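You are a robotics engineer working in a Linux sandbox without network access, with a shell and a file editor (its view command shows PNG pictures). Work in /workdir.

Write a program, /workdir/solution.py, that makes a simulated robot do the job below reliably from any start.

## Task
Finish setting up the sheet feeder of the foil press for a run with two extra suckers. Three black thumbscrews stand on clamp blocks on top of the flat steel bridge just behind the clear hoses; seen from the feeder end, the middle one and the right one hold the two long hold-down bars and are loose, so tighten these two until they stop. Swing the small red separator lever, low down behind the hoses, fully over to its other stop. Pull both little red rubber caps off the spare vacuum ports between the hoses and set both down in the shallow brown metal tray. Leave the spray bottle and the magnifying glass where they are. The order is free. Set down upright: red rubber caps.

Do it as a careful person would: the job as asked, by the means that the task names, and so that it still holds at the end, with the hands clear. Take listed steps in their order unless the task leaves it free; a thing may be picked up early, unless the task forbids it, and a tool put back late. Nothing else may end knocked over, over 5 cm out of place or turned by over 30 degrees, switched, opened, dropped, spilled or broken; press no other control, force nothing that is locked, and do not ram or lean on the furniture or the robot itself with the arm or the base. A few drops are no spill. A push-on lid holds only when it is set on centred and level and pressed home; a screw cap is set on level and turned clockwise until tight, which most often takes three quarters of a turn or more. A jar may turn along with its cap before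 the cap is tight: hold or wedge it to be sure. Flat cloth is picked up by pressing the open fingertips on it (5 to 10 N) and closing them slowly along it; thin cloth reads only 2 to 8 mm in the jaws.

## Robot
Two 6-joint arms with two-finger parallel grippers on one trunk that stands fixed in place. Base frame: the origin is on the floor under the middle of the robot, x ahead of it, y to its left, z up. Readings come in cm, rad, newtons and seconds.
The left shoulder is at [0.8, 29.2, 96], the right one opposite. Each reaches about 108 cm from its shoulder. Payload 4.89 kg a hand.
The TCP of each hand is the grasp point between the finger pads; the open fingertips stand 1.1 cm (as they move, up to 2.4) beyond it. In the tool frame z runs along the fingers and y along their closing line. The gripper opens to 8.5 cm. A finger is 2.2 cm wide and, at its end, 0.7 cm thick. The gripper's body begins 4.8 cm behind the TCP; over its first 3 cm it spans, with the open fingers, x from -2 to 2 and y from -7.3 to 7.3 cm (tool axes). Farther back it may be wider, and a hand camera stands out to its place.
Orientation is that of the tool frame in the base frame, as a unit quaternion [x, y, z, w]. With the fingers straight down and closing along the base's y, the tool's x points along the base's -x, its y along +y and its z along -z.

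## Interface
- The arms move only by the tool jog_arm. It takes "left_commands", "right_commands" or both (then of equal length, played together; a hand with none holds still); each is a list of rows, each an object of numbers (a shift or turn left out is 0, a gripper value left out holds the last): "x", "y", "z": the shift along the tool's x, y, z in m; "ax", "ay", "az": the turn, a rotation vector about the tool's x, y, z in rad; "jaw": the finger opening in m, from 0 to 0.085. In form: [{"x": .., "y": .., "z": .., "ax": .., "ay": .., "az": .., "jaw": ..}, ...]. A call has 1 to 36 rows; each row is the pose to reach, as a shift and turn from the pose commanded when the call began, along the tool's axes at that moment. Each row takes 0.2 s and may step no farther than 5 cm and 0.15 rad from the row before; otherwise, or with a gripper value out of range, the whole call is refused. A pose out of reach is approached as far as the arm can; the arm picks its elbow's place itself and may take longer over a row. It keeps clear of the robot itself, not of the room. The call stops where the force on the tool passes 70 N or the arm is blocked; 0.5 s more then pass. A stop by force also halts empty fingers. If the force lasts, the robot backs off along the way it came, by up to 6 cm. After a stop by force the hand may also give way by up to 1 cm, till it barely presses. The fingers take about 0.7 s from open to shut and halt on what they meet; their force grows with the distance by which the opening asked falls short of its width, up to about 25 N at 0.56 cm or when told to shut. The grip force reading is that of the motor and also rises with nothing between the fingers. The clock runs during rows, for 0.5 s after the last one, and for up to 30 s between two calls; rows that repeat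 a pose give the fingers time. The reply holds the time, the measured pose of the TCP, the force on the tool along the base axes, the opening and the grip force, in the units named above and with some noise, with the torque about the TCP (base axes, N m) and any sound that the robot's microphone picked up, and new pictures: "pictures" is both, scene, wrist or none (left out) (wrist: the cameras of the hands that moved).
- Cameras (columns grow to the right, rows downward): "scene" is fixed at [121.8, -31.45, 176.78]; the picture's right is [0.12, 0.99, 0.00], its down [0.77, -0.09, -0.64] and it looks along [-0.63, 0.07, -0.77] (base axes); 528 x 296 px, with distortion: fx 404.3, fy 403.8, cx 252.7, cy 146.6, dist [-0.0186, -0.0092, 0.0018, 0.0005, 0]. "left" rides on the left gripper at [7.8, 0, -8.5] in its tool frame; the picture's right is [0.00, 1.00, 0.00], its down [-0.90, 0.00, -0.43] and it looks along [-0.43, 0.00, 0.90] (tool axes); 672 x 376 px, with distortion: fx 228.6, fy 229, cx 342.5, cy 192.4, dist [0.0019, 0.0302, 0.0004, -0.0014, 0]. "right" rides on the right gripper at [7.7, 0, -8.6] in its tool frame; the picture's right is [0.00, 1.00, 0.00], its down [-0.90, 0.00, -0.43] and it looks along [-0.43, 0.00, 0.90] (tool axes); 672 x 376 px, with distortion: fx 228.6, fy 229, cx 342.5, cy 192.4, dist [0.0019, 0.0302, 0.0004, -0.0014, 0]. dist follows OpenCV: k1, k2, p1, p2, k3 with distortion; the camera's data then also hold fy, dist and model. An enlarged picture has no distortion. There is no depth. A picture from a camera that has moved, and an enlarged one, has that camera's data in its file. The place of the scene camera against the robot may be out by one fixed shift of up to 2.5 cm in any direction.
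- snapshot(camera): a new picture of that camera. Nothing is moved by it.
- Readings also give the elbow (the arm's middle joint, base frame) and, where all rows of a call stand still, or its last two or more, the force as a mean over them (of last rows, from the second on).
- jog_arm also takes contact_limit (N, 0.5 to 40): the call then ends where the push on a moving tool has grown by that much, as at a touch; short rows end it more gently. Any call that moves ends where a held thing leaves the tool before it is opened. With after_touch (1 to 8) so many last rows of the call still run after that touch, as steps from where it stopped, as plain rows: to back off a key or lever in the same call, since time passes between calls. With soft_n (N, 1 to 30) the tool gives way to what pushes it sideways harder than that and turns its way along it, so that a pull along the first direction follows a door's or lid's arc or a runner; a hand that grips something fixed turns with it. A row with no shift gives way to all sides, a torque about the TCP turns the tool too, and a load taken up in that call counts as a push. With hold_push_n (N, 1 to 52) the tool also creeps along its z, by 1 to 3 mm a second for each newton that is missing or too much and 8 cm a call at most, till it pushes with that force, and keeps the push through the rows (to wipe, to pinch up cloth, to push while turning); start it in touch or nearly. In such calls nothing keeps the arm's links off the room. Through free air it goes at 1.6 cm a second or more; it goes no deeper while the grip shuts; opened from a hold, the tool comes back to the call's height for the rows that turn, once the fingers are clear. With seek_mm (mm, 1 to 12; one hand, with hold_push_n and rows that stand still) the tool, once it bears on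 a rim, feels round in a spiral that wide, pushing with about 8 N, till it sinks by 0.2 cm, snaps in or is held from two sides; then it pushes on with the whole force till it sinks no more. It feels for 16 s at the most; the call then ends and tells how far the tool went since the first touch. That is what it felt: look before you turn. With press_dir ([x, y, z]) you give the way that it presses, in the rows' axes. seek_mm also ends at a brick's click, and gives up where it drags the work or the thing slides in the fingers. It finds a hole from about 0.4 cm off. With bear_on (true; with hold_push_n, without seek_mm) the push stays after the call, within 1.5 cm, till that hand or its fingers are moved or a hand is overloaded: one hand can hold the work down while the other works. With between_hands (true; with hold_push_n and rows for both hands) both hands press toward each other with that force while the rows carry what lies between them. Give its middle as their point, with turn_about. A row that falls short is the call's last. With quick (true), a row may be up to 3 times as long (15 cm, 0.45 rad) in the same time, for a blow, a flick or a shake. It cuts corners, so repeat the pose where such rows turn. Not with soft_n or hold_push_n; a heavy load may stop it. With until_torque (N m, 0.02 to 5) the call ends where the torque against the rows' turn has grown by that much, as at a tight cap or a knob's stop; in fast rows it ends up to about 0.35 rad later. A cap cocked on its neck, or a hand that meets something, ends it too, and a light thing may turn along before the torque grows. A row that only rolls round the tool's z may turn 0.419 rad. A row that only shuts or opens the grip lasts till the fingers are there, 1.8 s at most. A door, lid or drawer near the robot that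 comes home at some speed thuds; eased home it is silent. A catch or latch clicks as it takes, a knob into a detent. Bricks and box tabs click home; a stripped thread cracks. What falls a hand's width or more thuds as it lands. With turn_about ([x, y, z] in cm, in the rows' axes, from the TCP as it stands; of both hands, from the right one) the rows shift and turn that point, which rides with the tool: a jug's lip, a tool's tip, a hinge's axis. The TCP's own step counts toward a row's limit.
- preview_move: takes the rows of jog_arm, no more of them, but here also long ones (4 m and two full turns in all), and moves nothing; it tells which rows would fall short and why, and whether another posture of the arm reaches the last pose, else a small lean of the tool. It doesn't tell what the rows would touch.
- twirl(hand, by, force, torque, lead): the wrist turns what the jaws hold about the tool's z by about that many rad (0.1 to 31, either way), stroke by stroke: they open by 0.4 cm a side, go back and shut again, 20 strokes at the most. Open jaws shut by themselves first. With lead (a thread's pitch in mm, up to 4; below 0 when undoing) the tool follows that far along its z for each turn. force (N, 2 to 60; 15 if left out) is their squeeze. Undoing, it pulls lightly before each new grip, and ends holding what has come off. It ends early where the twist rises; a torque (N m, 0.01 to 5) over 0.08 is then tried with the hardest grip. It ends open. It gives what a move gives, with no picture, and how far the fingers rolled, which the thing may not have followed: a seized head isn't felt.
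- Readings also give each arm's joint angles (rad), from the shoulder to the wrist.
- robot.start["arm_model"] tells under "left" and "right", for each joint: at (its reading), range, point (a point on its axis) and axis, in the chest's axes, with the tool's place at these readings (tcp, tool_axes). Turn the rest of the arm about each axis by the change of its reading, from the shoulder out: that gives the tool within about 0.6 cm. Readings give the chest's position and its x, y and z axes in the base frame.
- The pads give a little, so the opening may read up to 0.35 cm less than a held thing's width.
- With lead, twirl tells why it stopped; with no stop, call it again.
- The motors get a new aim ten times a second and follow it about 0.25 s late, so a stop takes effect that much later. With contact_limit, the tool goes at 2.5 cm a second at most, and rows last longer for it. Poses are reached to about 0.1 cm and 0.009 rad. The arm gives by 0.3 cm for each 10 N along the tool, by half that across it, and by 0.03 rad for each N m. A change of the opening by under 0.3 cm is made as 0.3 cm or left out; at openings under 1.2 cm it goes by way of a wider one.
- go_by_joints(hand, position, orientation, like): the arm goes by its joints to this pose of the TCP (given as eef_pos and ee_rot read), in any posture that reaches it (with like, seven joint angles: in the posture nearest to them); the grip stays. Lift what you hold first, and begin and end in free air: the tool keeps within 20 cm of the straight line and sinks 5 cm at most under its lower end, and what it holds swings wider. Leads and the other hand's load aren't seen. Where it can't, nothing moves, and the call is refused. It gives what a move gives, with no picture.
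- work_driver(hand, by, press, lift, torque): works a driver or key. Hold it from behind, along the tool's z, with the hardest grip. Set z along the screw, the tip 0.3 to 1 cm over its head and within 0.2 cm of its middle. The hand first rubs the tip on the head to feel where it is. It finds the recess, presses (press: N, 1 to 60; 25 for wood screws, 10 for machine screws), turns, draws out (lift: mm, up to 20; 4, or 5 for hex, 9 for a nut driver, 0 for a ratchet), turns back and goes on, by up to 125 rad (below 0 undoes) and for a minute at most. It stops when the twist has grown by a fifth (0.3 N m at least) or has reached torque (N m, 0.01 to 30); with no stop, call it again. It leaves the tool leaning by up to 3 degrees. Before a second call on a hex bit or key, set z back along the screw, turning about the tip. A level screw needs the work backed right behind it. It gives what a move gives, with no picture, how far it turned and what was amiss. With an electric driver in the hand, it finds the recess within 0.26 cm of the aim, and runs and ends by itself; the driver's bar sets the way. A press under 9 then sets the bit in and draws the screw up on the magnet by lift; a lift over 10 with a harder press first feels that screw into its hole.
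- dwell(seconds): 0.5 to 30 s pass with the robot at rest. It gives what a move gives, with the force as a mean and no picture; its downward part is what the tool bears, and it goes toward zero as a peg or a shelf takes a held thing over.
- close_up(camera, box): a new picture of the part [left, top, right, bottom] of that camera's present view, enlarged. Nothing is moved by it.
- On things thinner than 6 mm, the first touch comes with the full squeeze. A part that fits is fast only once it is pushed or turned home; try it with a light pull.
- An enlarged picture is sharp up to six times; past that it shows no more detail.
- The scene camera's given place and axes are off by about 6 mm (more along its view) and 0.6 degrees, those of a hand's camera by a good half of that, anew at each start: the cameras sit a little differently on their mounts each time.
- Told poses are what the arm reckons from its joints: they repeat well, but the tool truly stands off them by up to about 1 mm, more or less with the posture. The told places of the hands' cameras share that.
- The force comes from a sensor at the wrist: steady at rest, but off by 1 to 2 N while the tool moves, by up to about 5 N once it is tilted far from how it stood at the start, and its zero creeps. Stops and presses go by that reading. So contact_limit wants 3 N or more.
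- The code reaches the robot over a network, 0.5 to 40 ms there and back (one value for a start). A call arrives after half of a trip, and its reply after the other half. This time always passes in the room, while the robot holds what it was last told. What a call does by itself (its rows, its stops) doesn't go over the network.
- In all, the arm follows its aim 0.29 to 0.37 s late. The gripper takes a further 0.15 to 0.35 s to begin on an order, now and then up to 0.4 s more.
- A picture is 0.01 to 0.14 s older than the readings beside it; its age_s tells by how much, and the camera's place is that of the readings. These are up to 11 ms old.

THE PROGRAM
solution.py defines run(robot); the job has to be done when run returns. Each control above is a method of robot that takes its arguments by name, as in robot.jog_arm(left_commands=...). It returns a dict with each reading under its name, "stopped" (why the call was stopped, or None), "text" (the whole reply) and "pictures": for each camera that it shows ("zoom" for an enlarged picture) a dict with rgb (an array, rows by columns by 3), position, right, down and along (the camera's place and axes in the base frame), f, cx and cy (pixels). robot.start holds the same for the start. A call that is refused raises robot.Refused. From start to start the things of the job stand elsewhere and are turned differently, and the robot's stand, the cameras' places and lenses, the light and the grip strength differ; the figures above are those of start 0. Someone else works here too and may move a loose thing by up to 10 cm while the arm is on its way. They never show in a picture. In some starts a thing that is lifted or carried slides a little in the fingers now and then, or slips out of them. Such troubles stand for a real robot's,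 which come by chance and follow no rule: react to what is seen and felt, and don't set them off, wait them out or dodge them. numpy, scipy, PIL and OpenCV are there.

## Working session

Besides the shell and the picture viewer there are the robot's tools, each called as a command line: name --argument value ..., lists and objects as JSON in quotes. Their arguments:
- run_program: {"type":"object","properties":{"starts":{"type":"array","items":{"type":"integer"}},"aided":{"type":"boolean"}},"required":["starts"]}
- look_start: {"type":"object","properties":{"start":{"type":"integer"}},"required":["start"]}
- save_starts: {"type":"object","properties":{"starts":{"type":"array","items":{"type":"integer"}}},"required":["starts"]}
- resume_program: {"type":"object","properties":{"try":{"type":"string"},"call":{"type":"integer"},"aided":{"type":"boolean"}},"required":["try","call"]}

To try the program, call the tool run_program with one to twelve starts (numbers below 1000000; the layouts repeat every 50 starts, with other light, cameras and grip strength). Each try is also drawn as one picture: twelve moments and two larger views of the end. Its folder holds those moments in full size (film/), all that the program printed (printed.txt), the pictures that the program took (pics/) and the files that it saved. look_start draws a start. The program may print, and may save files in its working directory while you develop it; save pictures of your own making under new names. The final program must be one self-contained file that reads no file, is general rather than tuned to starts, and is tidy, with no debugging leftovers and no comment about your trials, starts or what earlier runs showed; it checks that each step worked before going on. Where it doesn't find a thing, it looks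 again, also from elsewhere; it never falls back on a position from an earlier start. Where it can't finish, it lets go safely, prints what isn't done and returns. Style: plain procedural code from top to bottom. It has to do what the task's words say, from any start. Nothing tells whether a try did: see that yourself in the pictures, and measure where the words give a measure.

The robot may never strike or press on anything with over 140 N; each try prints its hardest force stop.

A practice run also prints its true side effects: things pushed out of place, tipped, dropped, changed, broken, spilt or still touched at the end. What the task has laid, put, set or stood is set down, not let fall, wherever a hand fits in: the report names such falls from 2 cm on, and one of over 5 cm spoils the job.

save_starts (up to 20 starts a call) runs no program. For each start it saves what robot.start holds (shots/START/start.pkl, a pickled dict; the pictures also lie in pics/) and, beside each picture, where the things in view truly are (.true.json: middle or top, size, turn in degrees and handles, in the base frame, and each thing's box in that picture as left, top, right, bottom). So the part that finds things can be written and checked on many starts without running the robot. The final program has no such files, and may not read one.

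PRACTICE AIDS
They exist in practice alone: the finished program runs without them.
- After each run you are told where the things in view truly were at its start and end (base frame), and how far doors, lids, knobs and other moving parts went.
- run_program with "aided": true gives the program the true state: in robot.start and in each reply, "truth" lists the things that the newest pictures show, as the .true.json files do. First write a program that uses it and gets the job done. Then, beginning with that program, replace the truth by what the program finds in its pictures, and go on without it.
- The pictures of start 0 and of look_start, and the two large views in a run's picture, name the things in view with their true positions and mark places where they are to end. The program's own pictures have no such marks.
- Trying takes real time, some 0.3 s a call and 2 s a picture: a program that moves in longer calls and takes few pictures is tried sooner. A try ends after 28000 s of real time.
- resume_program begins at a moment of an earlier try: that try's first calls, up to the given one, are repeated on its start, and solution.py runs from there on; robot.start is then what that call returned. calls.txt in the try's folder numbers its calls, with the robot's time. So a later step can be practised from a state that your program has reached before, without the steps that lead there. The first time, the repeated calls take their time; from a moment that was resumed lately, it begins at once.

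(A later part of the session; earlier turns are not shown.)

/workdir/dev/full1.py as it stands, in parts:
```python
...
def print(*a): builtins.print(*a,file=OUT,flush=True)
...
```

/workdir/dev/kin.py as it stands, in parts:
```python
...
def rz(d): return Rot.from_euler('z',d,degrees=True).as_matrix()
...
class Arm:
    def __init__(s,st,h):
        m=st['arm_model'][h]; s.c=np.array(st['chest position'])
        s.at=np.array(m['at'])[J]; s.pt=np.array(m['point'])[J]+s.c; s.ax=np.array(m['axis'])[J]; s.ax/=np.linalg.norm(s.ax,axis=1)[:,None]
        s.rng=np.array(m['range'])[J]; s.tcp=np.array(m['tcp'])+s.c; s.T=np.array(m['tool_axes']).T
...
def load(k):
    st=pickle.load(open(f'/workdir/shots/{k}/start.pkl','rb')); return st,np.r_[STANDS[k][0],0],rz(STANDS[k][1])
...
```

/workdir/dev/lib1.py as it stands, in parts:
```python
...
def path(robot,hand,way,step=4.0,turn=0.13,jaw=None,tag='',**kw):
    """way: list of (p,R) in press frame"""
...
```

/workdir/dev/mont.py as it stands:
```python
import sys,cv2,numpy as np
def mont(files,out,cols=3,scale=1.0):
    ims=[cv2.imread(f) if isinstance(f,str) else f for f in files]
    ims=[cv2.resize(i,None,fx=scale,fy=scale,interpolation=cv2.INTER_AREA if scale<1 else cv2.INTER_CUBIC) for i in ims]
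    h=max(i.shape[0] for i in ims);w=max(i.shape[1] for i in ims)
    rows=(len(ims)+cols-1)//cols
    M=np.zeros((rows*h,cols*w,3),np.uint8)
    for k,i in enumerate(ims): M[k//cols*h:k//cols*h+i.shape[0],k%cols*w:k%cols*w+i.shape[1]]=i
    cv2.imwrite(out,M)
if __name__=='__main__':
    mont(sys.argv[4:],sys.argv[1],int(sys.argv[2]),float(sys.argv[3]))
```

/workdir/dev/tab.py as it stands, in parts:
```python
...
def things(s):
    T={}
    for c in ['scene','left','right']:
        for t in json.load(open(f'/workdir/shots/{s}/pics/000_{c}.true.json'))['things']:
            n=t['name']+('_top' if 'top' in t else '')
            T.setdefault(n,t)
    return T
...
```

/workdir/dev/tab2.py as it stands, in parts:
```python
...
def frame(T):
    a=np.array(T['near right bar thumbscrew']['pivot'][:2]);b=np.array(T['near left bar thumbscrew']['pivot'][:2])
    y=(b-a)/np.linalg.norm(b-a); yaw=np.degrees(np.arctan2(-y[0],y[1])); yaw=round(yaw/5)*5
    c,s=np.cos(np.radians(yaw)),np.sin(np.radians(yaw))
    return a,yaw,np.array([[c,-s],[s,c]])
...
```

```bash
cd /workdir; cat > dev/creep.py <<'E'
import pickle,glob,sys,numpy as np,cv2
sys.path.insert(0,'dev'); from mont import mont
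np.set_printoptions(precision=2,suppress=True)
ims=[]
for d in sorted(glob.glob('runs/01[01]_*')):
    K,o,yaw,LOG=pickle.load(open(d+'/keep.pkl','rb')); out=[]
    for tag,name,pic,(p,R),truth,w in K:
        if tag.split()[0] in('held','carry','over'):
            n=tag.split()[1]
            if name is None:
                t=[t for t in truth if t['name']==n+' red port cap']
                if t: out.append(f"{tag[0]}{n[0]} {((np.array(t[0]['centre'])-p)@R)[[0,2]]} t{t[0]['tilt']} w{w}")
            elif name=='held' and d[-2:] in('21','t0','54','58'): ims.append(cv2.resize(pic['rgb'][:,:,::-1],(330,330)))
    print(d[9:],*out,sep=' | ')
mont(ims,'/tmp/m.png',4)
E
python3 dev/creep.py; grep -n . runs/011_start321/calls.txt | sed -n 92,112p
```

```text
start0 | hr [0.51 2.26] t21 w1.04 | cr [0.59 2.19] t20 w0.99 | or [0.51 2.11] t3 w0.99 | hl [0.6  2.39] t20 w1.04 | cl [0.53 2.38] t23 w1.04 | ol [0.54 2.38] t1 w1.04
start54 | hr [0.56 2.21] t22 w1.04 | cr [0.58 2.24] t21 w1.04 | or [0.51 2.13] t3 w1.04 | hl [0.53 2.29] t21 w1.07 | cl [0.51 2.27] t23 w1.07 | ol [0.55 2.29] t2 w1.07
start109 | hr [0.49 2.26] t21 w1.04 | cr [0.56 2.3 ] t22 w1.04 | or [0.49 2.31] t2 w1.04 | hl [0.5  2.29] t21 w1.09 | cl [0.52 2.31] t23 w1.09 | ol [0.47 2.3 ] t1 w1.09
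start156 | hr [0.56 2.23] t21 w1.03 | cr [0.5  2.41] t22 w1.03 | or [0.48 2.35] t1 w1.03 | hl [0.52 2.3 ] t21 w1.08 | cl [0.48 2.42] t23 w1.08 | ol [0.49 2.43] t2 w1.08
start203 | hr [0.53 2.33] t22 w1.05 | cr [0.56 2.28] t20 w1.05 | or [0.54 2.29] t2 w1.05 | hl [0.48 2.27] t21 w1.09 | cl [0.57 2.28] t23 w1.09 | ol [0.51 2.24] t2 w1.09
start267 | hr [0.43 2.21] t21 w1.05 | cr [0.44 2.28] t22 w1.05 | or [0.46 2.22] t2 w1.05 | hl [0.53 2.28] t21 w1.09 | cl [0.5  2.32] t23 w1.09 | ol [0.51 2.35] t2 w1.09
start321 | hr [0.63 2.24] t21 w1.01 | cr [14.59 39.05] t96 w0.0 | or [23.32 22.04] t96 w0.0 | hl [0.63 2.25] t21 w1.08 | cl [0.48 2.34] t23 w1.08 | ol [0.5 2.3] t2 w1.08
start388 | hr [0.65 2.27] t20 w1.02 | cr [0.63 2.21] t23 w1.02 | or [0.62 2.2 ] t3 w1.02 | hl [0.6  2.28] t21 w1.09 | cl [0.56 2.28] t23 w1.09 | ol [0.58 2.25] t2 w1.09
start419 | hr [0.44 2.16] t22 w1.03 | cr [0.39 2.29] t21 w1.03 | or [0.48 2.21] t2 w1.03 | hl [0.52 2.31] t20 w1.08 | cl [0.47 2.38] t24 w1.08 | ol [0.51 2.37] t3 w1.08
start58 | hr [0.6 2.4] t21 w1.01 | cr [0.61 2.28] t21 w1.01 | or [0.55 2.36] t1 w1.01 | hl [0.62 2.26] t22 w1.09 | cl [0.6  2.27] t24 w1.09 | ol [0.5 2.3] t3 w1.09
92:92 132.7 s jog_arm
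93:93 133.6 s jog_arm
94:94 133.7 s close_up
95:95 136.4 s jog_arm
96:96 138.1 s jog_arm
97:97 140.6 s jog_arm
98:98 142.4 s jog_arm
99:99 143.3 s jog_arm
100:100 143.3 s close_up
101:101 145.0 s jog_arm
102:102 148.1 s jog_arm
103:103 149.0 s jog_arm
104:104 149.1 s close_up
105:105 151.2 s jog_arm
106:106 152.1 s jog_arm
107:107 152.2 s close_up
108:108 156.7 s jog_arm
109:109 158.4 s jog_arm
110:110 160.0 s jog_arm
111:111 160.9 s jog_arm
112:112 160.9 s close_up
```

View /tmp/m.png

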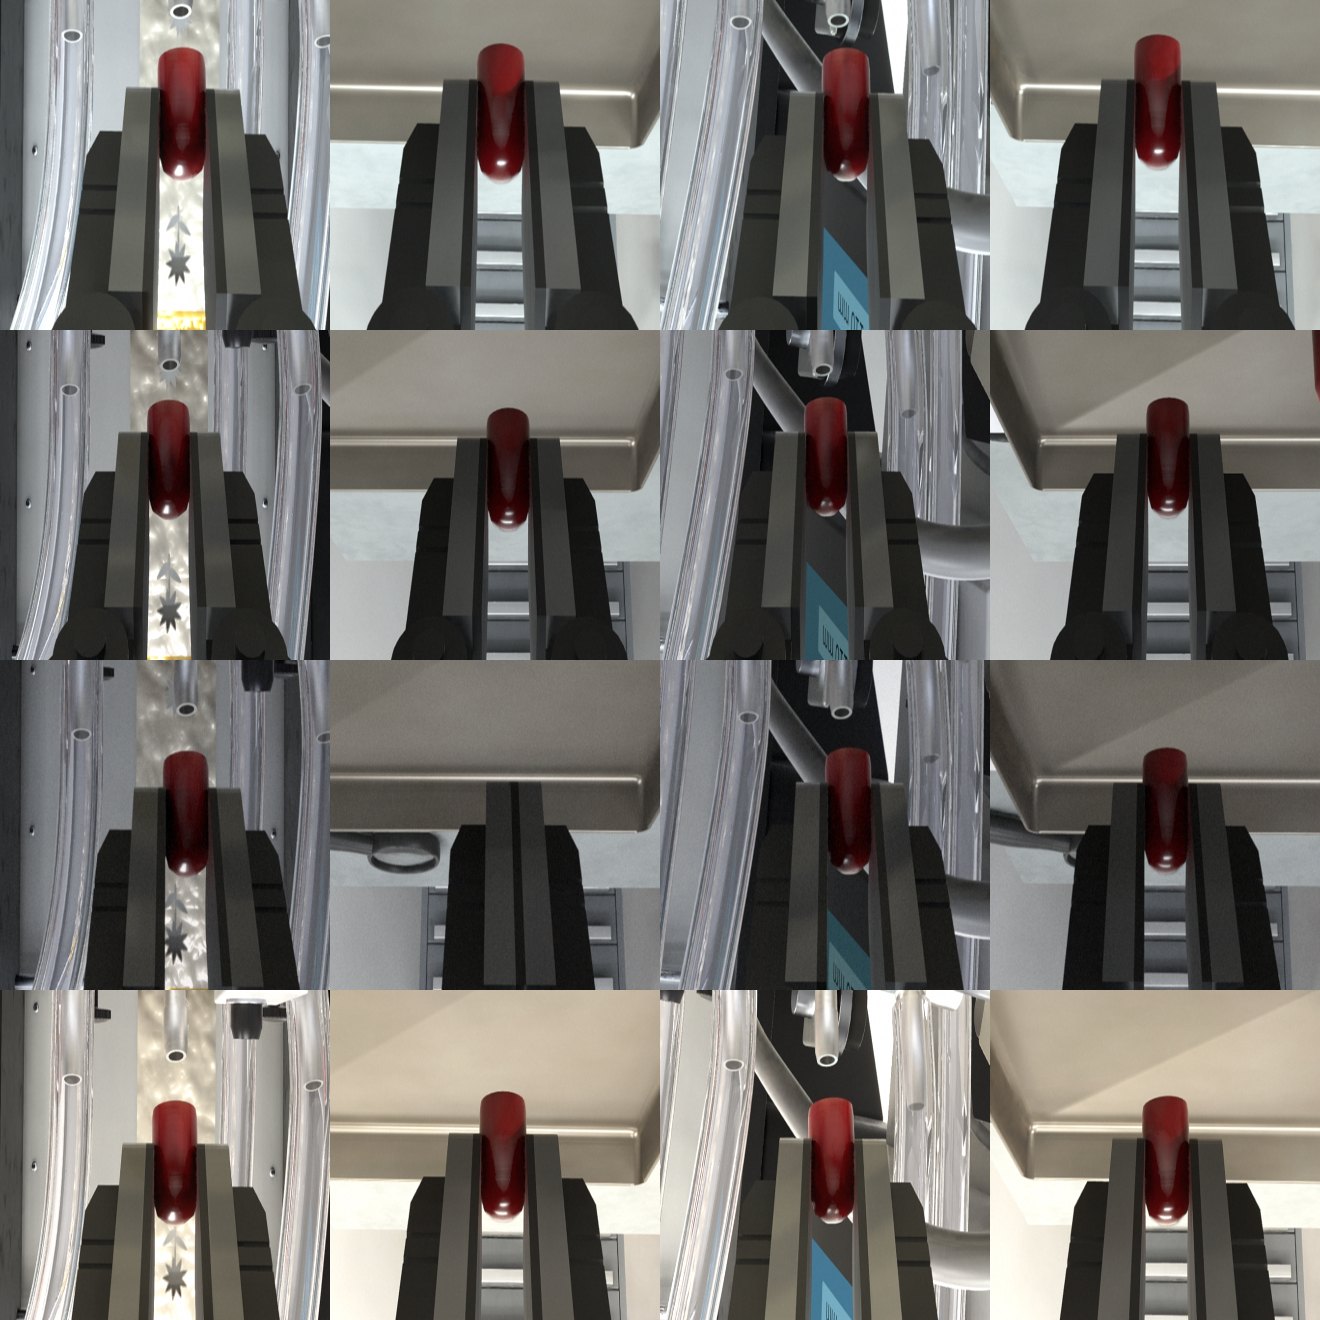

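```bash
cd /workdir; cat > dev/data.py <<'E'
import pickle,glob,numpy as np,cv2,sys
from mont import mont
np.set_printoptions(precision=2,suppress=True,linewidth=200)
def runs(pat='01[01]_*'):
    for d in sorted(glob.glob('/workdir/runs/'+pat)):
        yield d.split('start')[-1],pickle.load(open(d+'/keep.pkl','rb'))
if __name__=='__main__':
    tag,name,cols,scale=sys.argv[1],sys.argv[2],int(sys.argv[3]),float(sys.argv[4]); ims=[]
    for s,(K,o,yaw,LOG) in runs():
        ims+=[k[2]['rgb'][:,:,::-1] for k in K if k[0]==tag and str(k[1])==name]
    mont(ims,'/tmp/m.png',cols,scale)
E
python3 dev/data.py survey None 4 0.6
```

```text
(no output)
```

View /tmp/m.png

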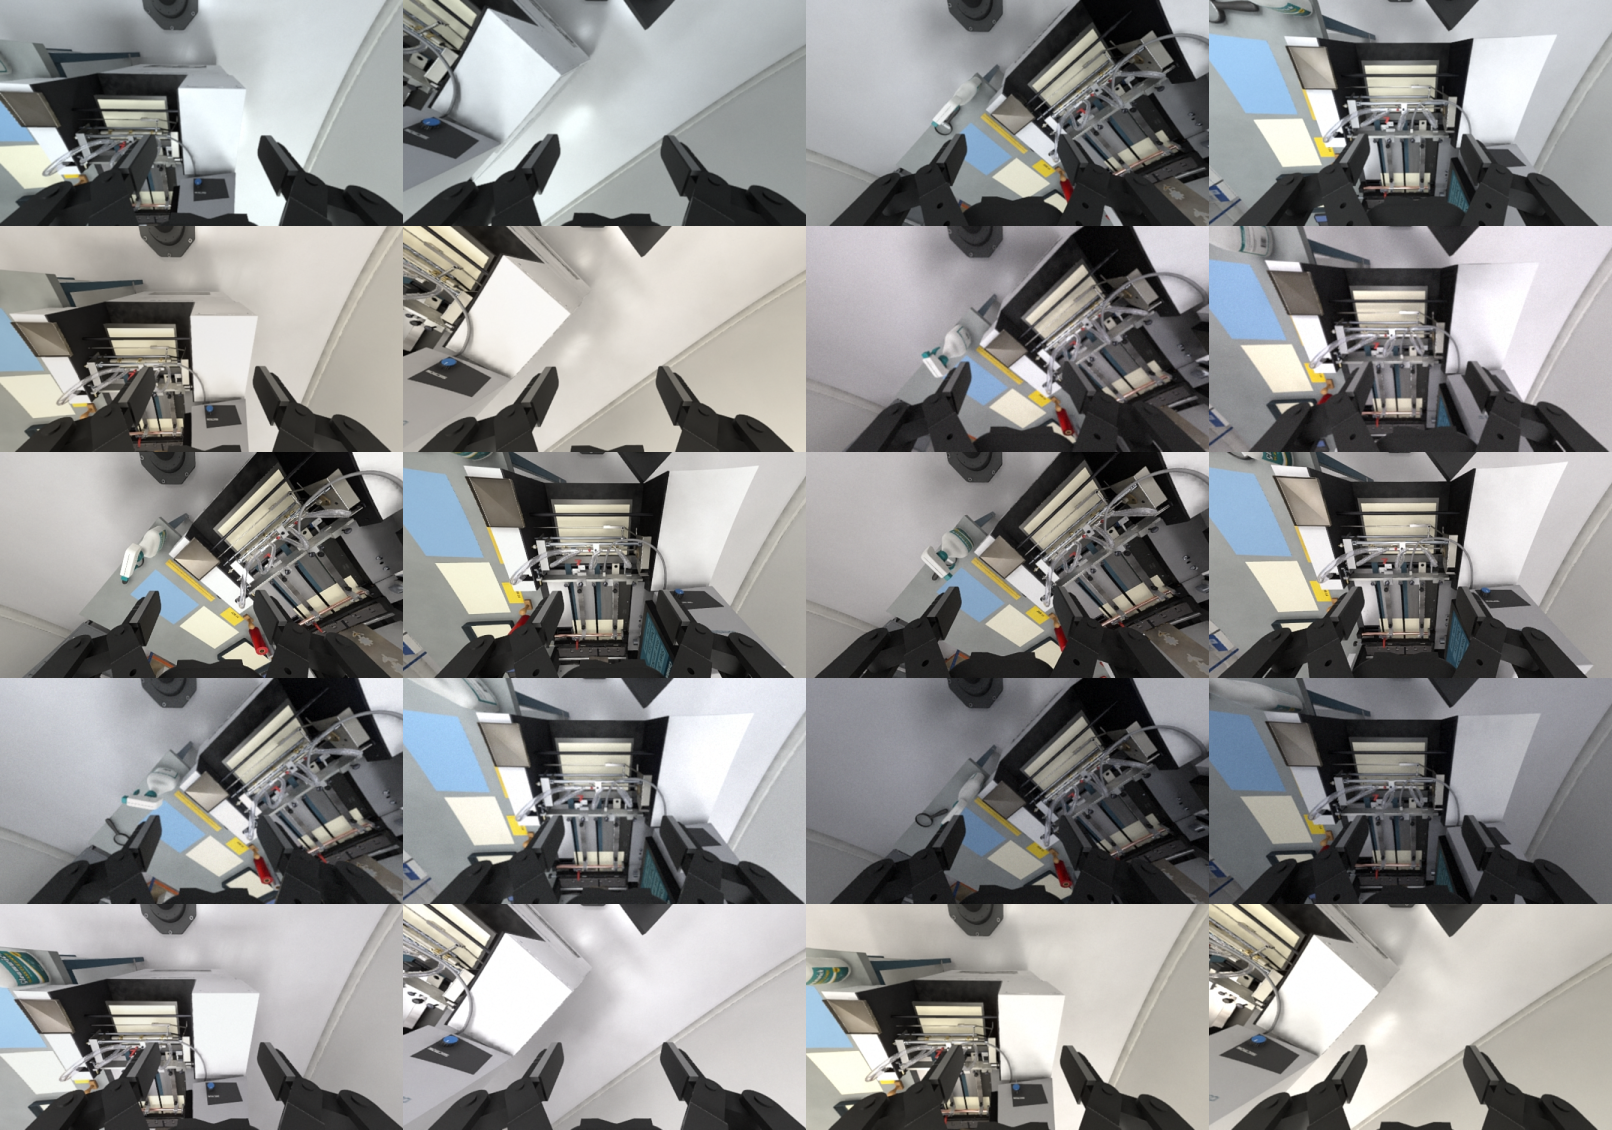

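```bash
cd /workdir; cat > dev/p1.py <<'E'
from data import *
from kin import rz
def project(pic,P):
    d=P-pic['position']; z=np.maximum(d@pic['along'],1e-3); x=d@pic['right']/z; y=d@pic['down']/z
    k1,k2,p1,p2,k3=pic.get('dist',np.zeros(5)); r=x*x+y*y; g=1+k1*r+k2*r*r+k3*r**3
    return np.stack([pic['cx']+pic['f']*(x*g+2*p1*x*y+p2*(r+2*x*x)),pic['cy']+pic.get('fy',pic['f'])*(y*g+p1*(r+2*y*y)+2*p2*x*y)],-1)
if __name__=='__main__':
    ims=[]
    for s,(K,o,yaw,LOG) in runs():
        print(s,{k:v for k,v in K[0][2].items() if k in('f','cx','cy','dist')}, K[0][2]['rgb'].shape, (K[0][2]['position']-K[0][3][0])@K[0][3][1], K[0][2]['along']@K[0][3][1], {k:v for k,v in K[4][2].items() if k not in('rgb','position','right','down')},K[3][2]['along'])
        if s not in('0','54','203'): continue
        for i in (0,2):
          for z in (87,99):
            X,Y=np.meshgrid(np.arange(30,-50,-.2),np.arange(55,-35,-.2),indexing='ij'); P=np.stack([X,Y,X*0+z],-1)@rz(yaw).T+o
            uv=project(K[i][2],P).astype(np.float32); im=cv2.remap(K[i][2]['rgb'][:,:,::-1],uv[...,0],uv[...,1],cv2.INTER_LINEAR)
            for x in range(-40,30,10): cv2.putText(im,str(x),(0,(30-x)*5),0,.4,(0,0,255)); im[(30-x)*5,::6]=(0,0,255)
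            for y in range(-30,55,10): cv2.putText(im,str(y),((55-y)*5,10),0,.4,(0,0,255)); im[::6,(55-y)*5]=(0,0,255)
            ims.append(im)
    mont(ims,'/tmp/m.png',4)
E
python3 dev/p1.py | cut -c1-420
```

```text
0 {'f': 228.6, 'cx': 342.5, 'cy': 192.4, 'dist': array([ 0.  ,  0.03,  0.  , -0.  ,  0.  ])} (376, 672, 3) [ 7.94  0.17 -8.51] [-0.43 -0.    0.9 ] {'along': array([ 0.91, -0.01, -0.41]), 'f': 1350.0, 'cx': 521.7, 'cy': 427.0, 'age_s': 0.035} [ 0.91 -0.01 -0.41]
54 {'f': 228.6, 'cx': 342.5, 'cy': 192.4, 'dist': array([ 0.  ,  0.03,  0.  , -0.  ,  0.  ])} (376, 672, 3) [ 7.62  0.13 -8.62] [-0.43  0.    0.9 ] {'along': array([ 0.64,  0.65, -0.41]), 'f': 1350.0, 'cx': 521.7, 'cy': 444.6, 'age_s': 0.038} [ 0.64  0.65 -0.41]
109 {'f': 228.6, 'cx': 342.5, 'cy': 192.4, 'dist': array([ 0.  ,  0.03,  0.  , -0.  ,  0.  ])} (376, 672, 3) [ 7.8   0.03 -8.61] [-0.43  0.    0.9 ] {'along': array([ 0.91, -0.  , -0.41]), 'f': 1350.0, 'cx': 515.9, 'cy': 432.9, 'age_s': 0.031} [ 0.91 -0.   -0.41]
156 {'f': 228.6, 'cx': 342.5, 'cy': 192.4, 'dist': array([ 0.  ,  0.03,  0.  , -0.  ,  0.  ])} (376, 672, 3) [ 7.87 -0.01 -8.6 ] [-0.43  0.    0.9 ] {'along': array([ 0.64,  0.65, -0.41]), 'f': 1350.0, 'cx': 527.7, 'cy': 432.9, 'age_s': 0.022} [ 0.64  0.65 -0.41]
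203 {'f': 228.6, 'cx': 342.5, 'cy': 192.4, 'dist': array([ 0.  ,  0.03,  0.  , -0.  ,  0.  ])} (376, 672, 3) [ 7.7   0.18 -8.61] [-0.43  0.    0.9 ] {'along': array([ 0.64,  0.64, -0.42]), 'f': 1350.0, 'cx': 521.7, 'cy': 438.8, 'age_s': 0.042} [ 0.64  0.64 -0.42]
267 {'f': 228.6, 'cx': 342.5, 'cy': 192.4, 'dist': array([ 0.  ,  0.03,  0.  , -0.  ,  0.  ])} (376, 672, 3) [ 7.78 -0.09 -8.61] [-0.43 -0.    0.9 ] {'along': array([ 0.64,  0.65, -0.41]), 'f': 1350.0, 'cx': 527.7, 'cy': 438.8, 'age_s': 0.052} [ 0.64  0.65 -0.41]
321 {'f': 228.6, 'cx': 342.5, 'cy': 192.4, 'dist': array([ 0.  ,  0.03,  0.  , -0.  ,  0.  ])} (376, 672, 3) [ 7.83  0.04 -8.63] [-0.43  0.    0.9 ] {'along': array([ 0.64,  0.64, -0.41]), 'f': 1350.0, 'cx': 521.7, 'cy': 438.8, 'age_s': 0.046} [ 0.64  0.64 -0.41]
388 {'f': 228.6, 'cx': 342.5, 'cy': 192.4, 'dist': array([ 0.  ,  0.03,  0.  , -0.  ,  0.  ])} (376, 672, 3) [ 7.6   0.09 -8.62] [-0.43 -0.    0.9 ] {'along': array([ 0.65,  0.64, -0.41]), 'f': 1350.0, 'cx': 510.0, 'cy': 444.6, 'age_s': 0.047} [ 0.65  0.64 -0.41]
419 {'f': 228.6, 'cx': 342.5, 'cy': 192.4, 'dist': array([ 0.  ,  0.03,  0.  , -0.  ,  0.  ])} (376, 672, 3) [ 7.76 -0.11 -8.62] [-0.43  0.    0.9 ] {'along': array([ 0.91,  0.  , -0.42]), 'f': 1350.0, 'cx': 515.9, 'cy': 427.0, 'age_s': 0.047} [ 0.91  0.   -0.42]
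58 {'f': 228.6, 'cx': 342.5, 'cy': 192.4, 'dist': array([ 0.  ,  0.03,  0.  , -0.  ,  0.  ])} (376, 672, 3) [ 7.54  0.13 -8.62] [-0.43  0.    0.9 ] {'along': array([ 0.91, -0.  , -0.42]), 'f': 1350.0, 'cx': 521.7, 'cy': 438.8, 'age_s': 0.019} [ 0.91 -0.   -0.42]
```

View /tmp/m.png

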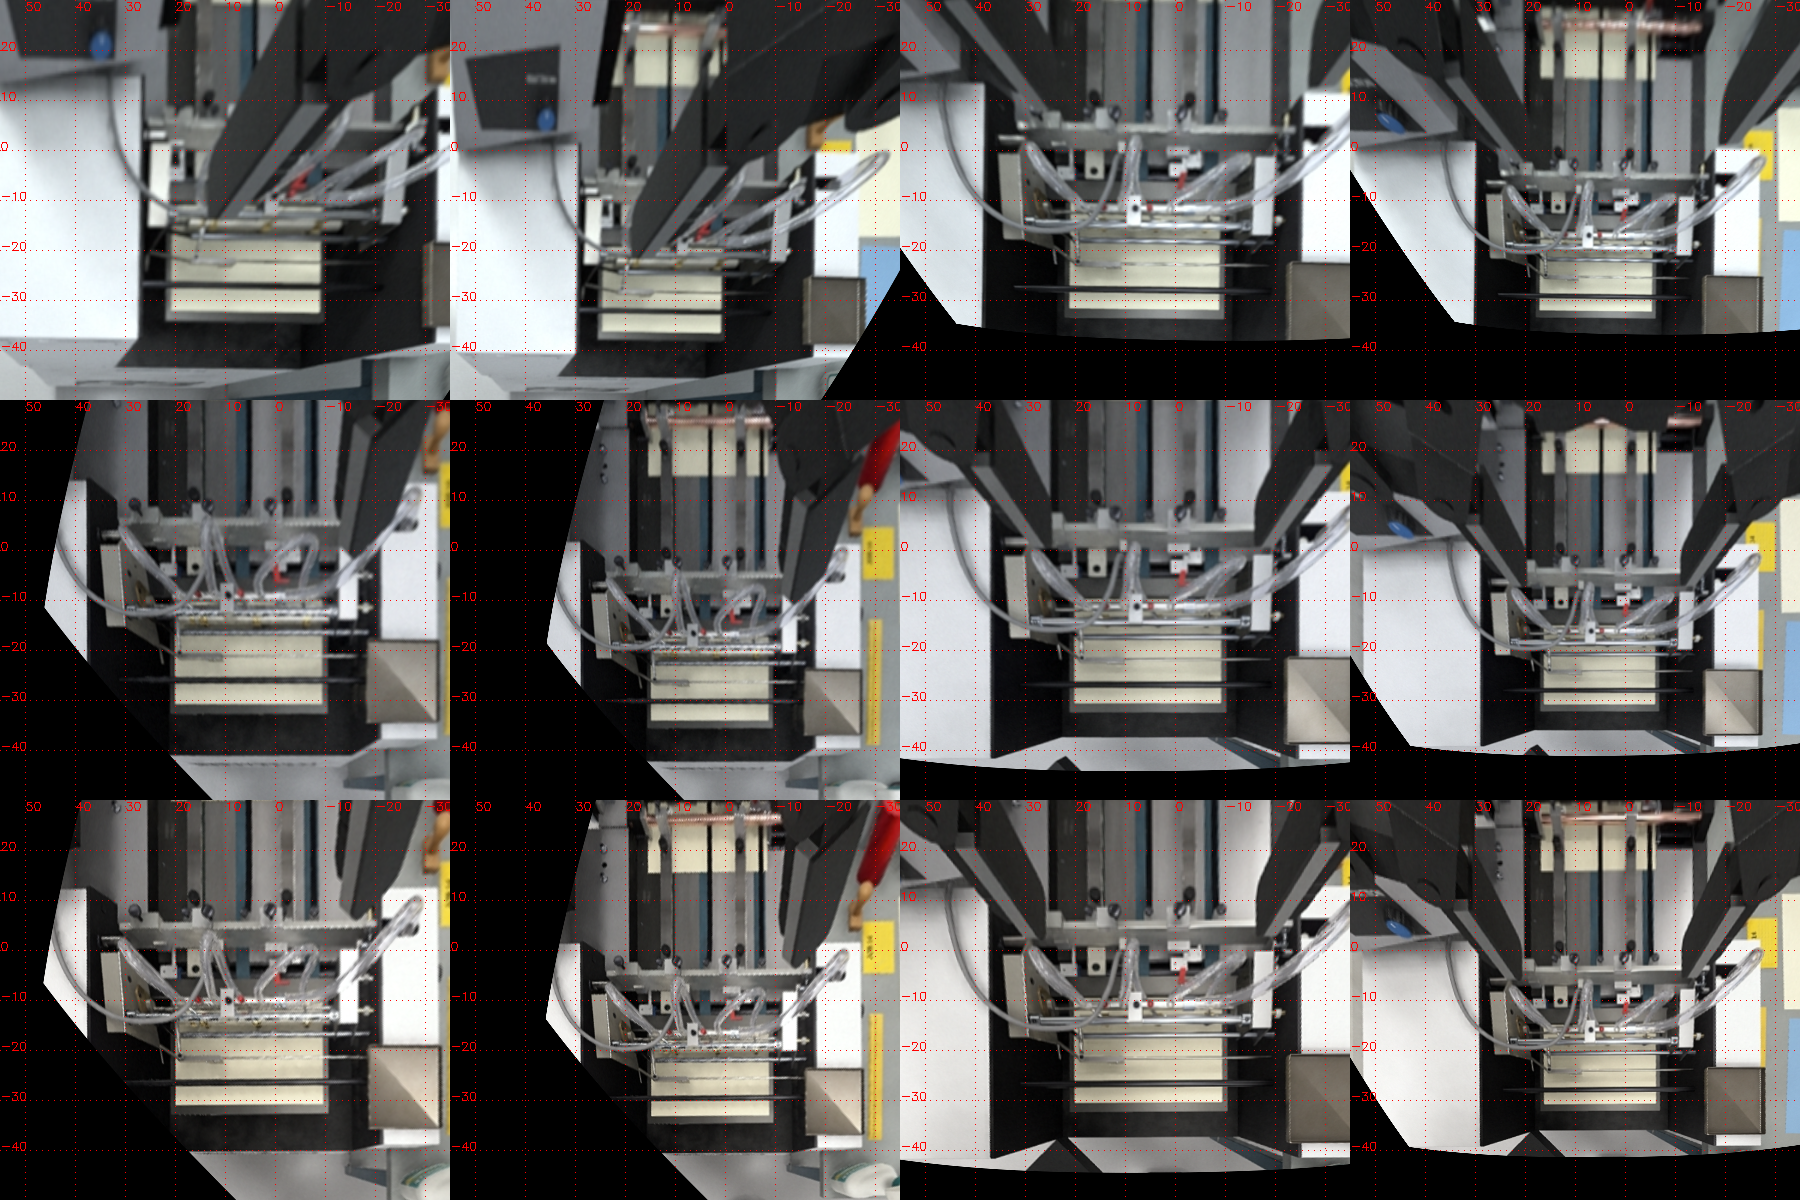

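```bash
cd /workdir; cat > dev/p2.py <<'E'
from p1 import *
import time
# x from, x to, y from, y to, height, look
PATCHES=[(-30.2,-19,-8.8,19.9,87,'cream'),
(-37,-32.5,-14,26,87,'dark'),(-32,-21,-14,-10.3,87,'dark'),(-32,-21,22,26,87,'dark'),
(-36,-3,30.3,35,98.8,'light'),(-36,-22,25.5,28.8,98.8,'dark'),(-20,-6,-24,-18,99,'light')]
def rays(pic,uv):
    K=np.array([[pic['f'],0,pic['cx']],[0,pic.get('fy',pic['f']),pic['cy']],[0,0,1]])
    xy=cv2.undistortPoints(np.asarray(uv,float).reshape(-1,1,2),K,np.asarray(pic.get('dist',np.zeros(5)),float)).reshape(-1,2)
    return xy[:,:1]*pic['right']+xy[:,1:]*pic['down']+pic['along']
def shades(pic):
    rgb=cv2.GaussianBlur(pic['rgb'].astype(np.float32),(0,0),1.0)+4; grey=rgb.mean(2)
    light=np.tanh(2*np.log(grey/(0.45*np.percentile(grey,90))))
    yellow=(rgb[...,:2].mean(2)-rgb[...,2])/grey; yellow-=np.median(yellow)
    cream=np.minimum(light,np.clip(yellow/0.04-1,-1,1))
    v,u=np.indices(grey.shape); x=(u-pic['cx'])/pic['f']; y=(v-pic['cy'])/pic['f']
    clear=(y<0.12)|((abs(x)<0.27)&(y<0.55)); clear[[0,-1]]=False; clear[:,[0,-1]]=False
    return {'cream':cream*clear,'light':light*clear,'dark':-light*clear}
def agreement(pic,maps,guesses):
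    c,s=np.cos(np.radians(guesses[:,2:])),np.sin(np.radians(guesses[:,2:])); total=0
    for x0,x1,y0,y1,z,look in PATCHES:
        x,y=np.meshgrid(np.linspace(x0,x1,int((x1-x0)/2.5)+2),np.linspace(y0,y1,int((y1-y0)/2.5)+2)); x=x.ravel();y=y.ravel()
        P=np.stack([guesses[:,:1]+c*x-s*y,guesses[:,1:2]+s*x+c*y,0*c*x+z],-1)
        uv=project(pic,P).clip(-5,5000).astype(np.float32)
        total=total+cv2.remap(maps[look],uv[...,0],uv[...,1],cv2.INTER_LINEAR).mean(1)*(3 if look=='cream' else 1)
    return total/(len(PATCHES)+2)
def match(pic):
    maps=shades(pic); v,u=np.nonzero(maps['cream']>0.5)
    if len(u)<50: return -1,None
    d=rays(pic,np.c_[u,v]); d=d[d[:,2]<-0.3]; P=pic['position']+d*((87-pic['position'][2])/d[:,2:])
    spots=np.unique(np.round(P[:,:2]/3),axis=0)[:500]*3
    G=np.vstack([np.c_[spots-rz(a)[:2,:2]@[-25,5.5],np.full(len(spots),a)] for a in range(-180,180,6)])
    best=G[np.argmax(agreement(pic,maps,G))]
    grid=np.stack(np.meshgrid(*[np.arange(-3,4)]*3),-1).reshape(-1,3)
    for step in (1,.5,.25):
        G=best+grid*[step,step,2*step]; sc=agreement(pic,maps,G); best=G[np.argmax(sc)]
    return sc.max(),best
if __name__=='__main__':
    for s,(K,o,yaw,LOG) in runs():
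        out=[];t=time.time()
        for k in K[:3]:
            sc,b=match(k[2]); out.append(f'{sc:.2f} {None if b is None else b-[o[0],o[1],yaw]}')
        print(s,yaw,*out,round(time.time()-t,1),sep=' | ')
    from tab2 import *
    for s in range(40):
        st=pickle.load(open(f'/workdir/shots/{s}/start.pkl','rb')); a,yaw,R=frame(things(s)); out=[]
        for h in('left','right'):
            sc,b=match(st['pictures'][h]); out.append(f'{sc:.2f} {None if b is None else np.round(b-[a[0],a[1],yaw],1)}')
        print(s,*out,sep=' | ',end=' || ' if s%2==0 else '\n')
E
cd dev; python3 p2.py
```

```text
0 | 0 | 0.76 [-2.16  0.14 -0.5 ] | 0.10 [ 1.66 17.64 40.  ] | 0.82 [-1.31 -0.08 -1.  ] | 2.4
54 | 45 | 0.77 [ 1.26  0.09 -0.5 ] | 0.87 [ 0.26 -0.41 -1.  ] | 0.86 [0.01 0.09 0.5 ] | 2.4
109 | 0 | 0.75 [ 1.15 -1.   -0.5 ] | 0.23 [ 0.16 22.64 44.  ] | 0.86 [-0.31 -0.83 -0.5 ] | 1.7
156 | 45 | 0.84 [0.41 0.69 0.  ] | 0.87 [-0.28 -0.05 -0.5 ] | 0.86 [-0.59 -0.06  0.5 ] | 2.6
203 | 45 | 0.74 [ 1.01 -0.31  0.  ] | 0.89 [ 0.51 -0.31  0.  ] | 0.85 [ 0.51 -0.31 -0.5 ] | 2.4
267 | 45 | 0.74 [ 0.01 -0.56  0.  ] | 0.90 [-0.24 -1.06 -0.5 ] | 0.87 [-0.24 -0.56  0.5 ] | 3.7
321 | 45 | 0.76 [0.41 0.44 0.  ] | 0.86 [-0.09 -0.81 -1.  ] | 0.85 [-0.34 -0.31  0.  ] | 2.7
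388 | 45 | 0.85 [ 0.66  0.44 -0.5 ] | 0.88 [-0.09 -0.56 -1.  ] | 0.88 [-0.28 -0.3   0.  ] | 2.7
419 | 0 | 0.76 [-1.35 -0.25  0.  ] | 0.20 [ 1.4 -0.5 -0.5] | 0.77 [-0.81 -0.58 -0.5 ] | 1.6
58 | 0 | 0.80 [-0.6  -0.25 -0.5 ] | 0.23 [ 1.38  8.24 16.5 ] | 0.87 [ 0.19 -0.33 -1.  ] | 1.5
0 | 0.67 [-1.6 -0.5 -1. ] | 0.77 [-1.1 -0.5  0. ] || 1 | 0.53 [ -42.5  -27.2 -180. ] | 0.32 [-29.9   2.4  89. ]
2 | 0.82 [0.6 0.2 0.5] | 0.34 [ 1.1  0.9 -0.5] || 3 | 0.15 [-36.4  18.9  88. ] | 0.42 [0.8 0.7 0. ]
4 | 0.71 [1.  0.2 0. ] | 0.23 [-17.1   7.2  71.5] || 5 | 0.16 [-28.6  22.8  74. ] | 0.23 [ 1.  -0.1 -2.5]
6 | 0.71 [ 0.4  0.4 -0.5] | 0.33 [-0.4 -1.   0. ] || 7 | 0.84 [ 1.3  0.2 -0.5] | 0.26 [2.3 3.4 0. ]
8 | 0.54 [-2.6 -0.8 -0.5] | 0.56 [-2.4  0.1  1. ] || 9 | 0.46 [-2.4 -0.9 -0.5] | 0.40 [-0.6 -0.2  0. ]
10 | 0.52 [-1.9  0.6  2. ] | 0.69 [-0.8 -0.5  0.5] || 11 | 0.05 [-43.5   9.4  92. ] | 0.37 [1.3 0.4 0. ]
12 | 0.50 [-3.1 -0.5 -0.5] | 0.62 [-0.9 -0.4  0.5] || 13 | 0.62 [ 0.2 -0.2  0.5] | 0.62 [-2.3 -0.5  0. ]
14 | 0.70 [-0.5 -0.6  0. ] | 0.28 [-24.7   4.8  80.5] || 15 | 0.03 [-48.2   6.2 101.5] | 0.27 [-16.1  11.6  60.5]
16 | 0.82 [ 0.3 -0.3 -0.5] | 0.41 [0.8 0.9 0. ] || 17 | 0.54 [1.3 1.7 0. ] | 0.41 [ 0.7 -0.5 -0.5]
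18 | 0.82 [ 0.5 -0.4 -0.5] | 0.34 [-30.    1.1  92. ] || 19 | 0.75 [-0.3 -0.8  0.5] | 0.59 [ 0.9 -0.8 -0.5]
20 | 0.79 [-0.9  0.4  0.5] | 0.63 [-0.7 -0.4  0. ] || 21 | 0.81 [-0.3  0.4  0. ] | 0.28 [-0.6 -0.1  0. ]
22 | 0.73 [ 0.3 -0.3 -0.5] | 0.37 [0.3 0.7 0. ] || 23 | 0.61 [ 0.3 -0.8 -0.5] | 0.31 [-32.2   2.4  90.5]
24 | 0.76 [ 1.   0.9 -0.5] | 0.29 [-30.4   1.4  90.5] || 25 | 0.70 [ 0.7 -0.8 -0.5] | 0.17 [-25.8   4.   79. ]
26 | 0.16 [-25.7  19.7  70.5] | 0.37 [ 0.3 -0.9 -1. ] || 27 | 0.21 [-46.8   6.1 123.5] | 0.25 [-14.9   5.9  70.5]
28 | 0.83 [ 0.3 -0.1 -0.5] | 0.41 [0.6 1.2 0.5] || 29 | 0.86 [ 0.3 -0.1 -1. ] | 0.35 [-29.9   1.6  90. ]
30 | 0.15 [-32.4  21.6  81.5] | 0.40 [0.8 0.2 0.5] || 31 | 0.57 [-0.2 -0.9 -0.5] | 0.41 [ 0.8  0.1 -0.5]
32 | 0.86 [ 0.8 -0.3 -0.5] | 0.46 [0.8 0.7 0. ] || 33 | 0.17 [-19.1  19.4  50.5] | 0.43 [ 1.3 -0.6 -1. ]
34 | 0.72 [ 0.3 -0.6 -0.5] | 0.35 [2.5 2.2 0. ] || 35 | 0.83 [ 0.5 -0.3 -0.5] | 0.28 [-30.1   0.3  90. ]
36 | 0.05 [-44.5  10.2 100. ] | 0.38 [0.6 2.2 1. ] || 37 | 0.84 [0.5 0.7 0. ] | 0.28 [-30.5   1.8  90. ]
38 | 0.70 [-1.   2.   4.5] | 0.46 [ 0.9 -0.8 -1. ] || 39 | 0.74 [ 0.8 -0.2 -0.5] | 0.18 [-26.5   3.6  80. ]
```

```bash
cd /workdir; cat > dev/v1.py <<'E'
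from data import *
ims=[]
for s,(K,o,yaw,LOG) in runs():
    if s not in sys.argv[1].split(','): continue
    for k in K:
        if k[1] and any(w in k[1] for w in sys.argv[2].split(',')):
            im=np.ascontiguousarray(k[2]['rgb'][:,:,::-1]); cv2.putText(im,f'{s} {k[0]} {k[1]}',(5,25),0,.9,(0,255,0),2); ims.append(im)
mont(ims,'/tmp/m.png',int(sys.argv[3]),float(sys.argv[4]))
E
python3 dev/v1.py 0,321,58 thumb 5 0.5
```

```text
(no output)
```

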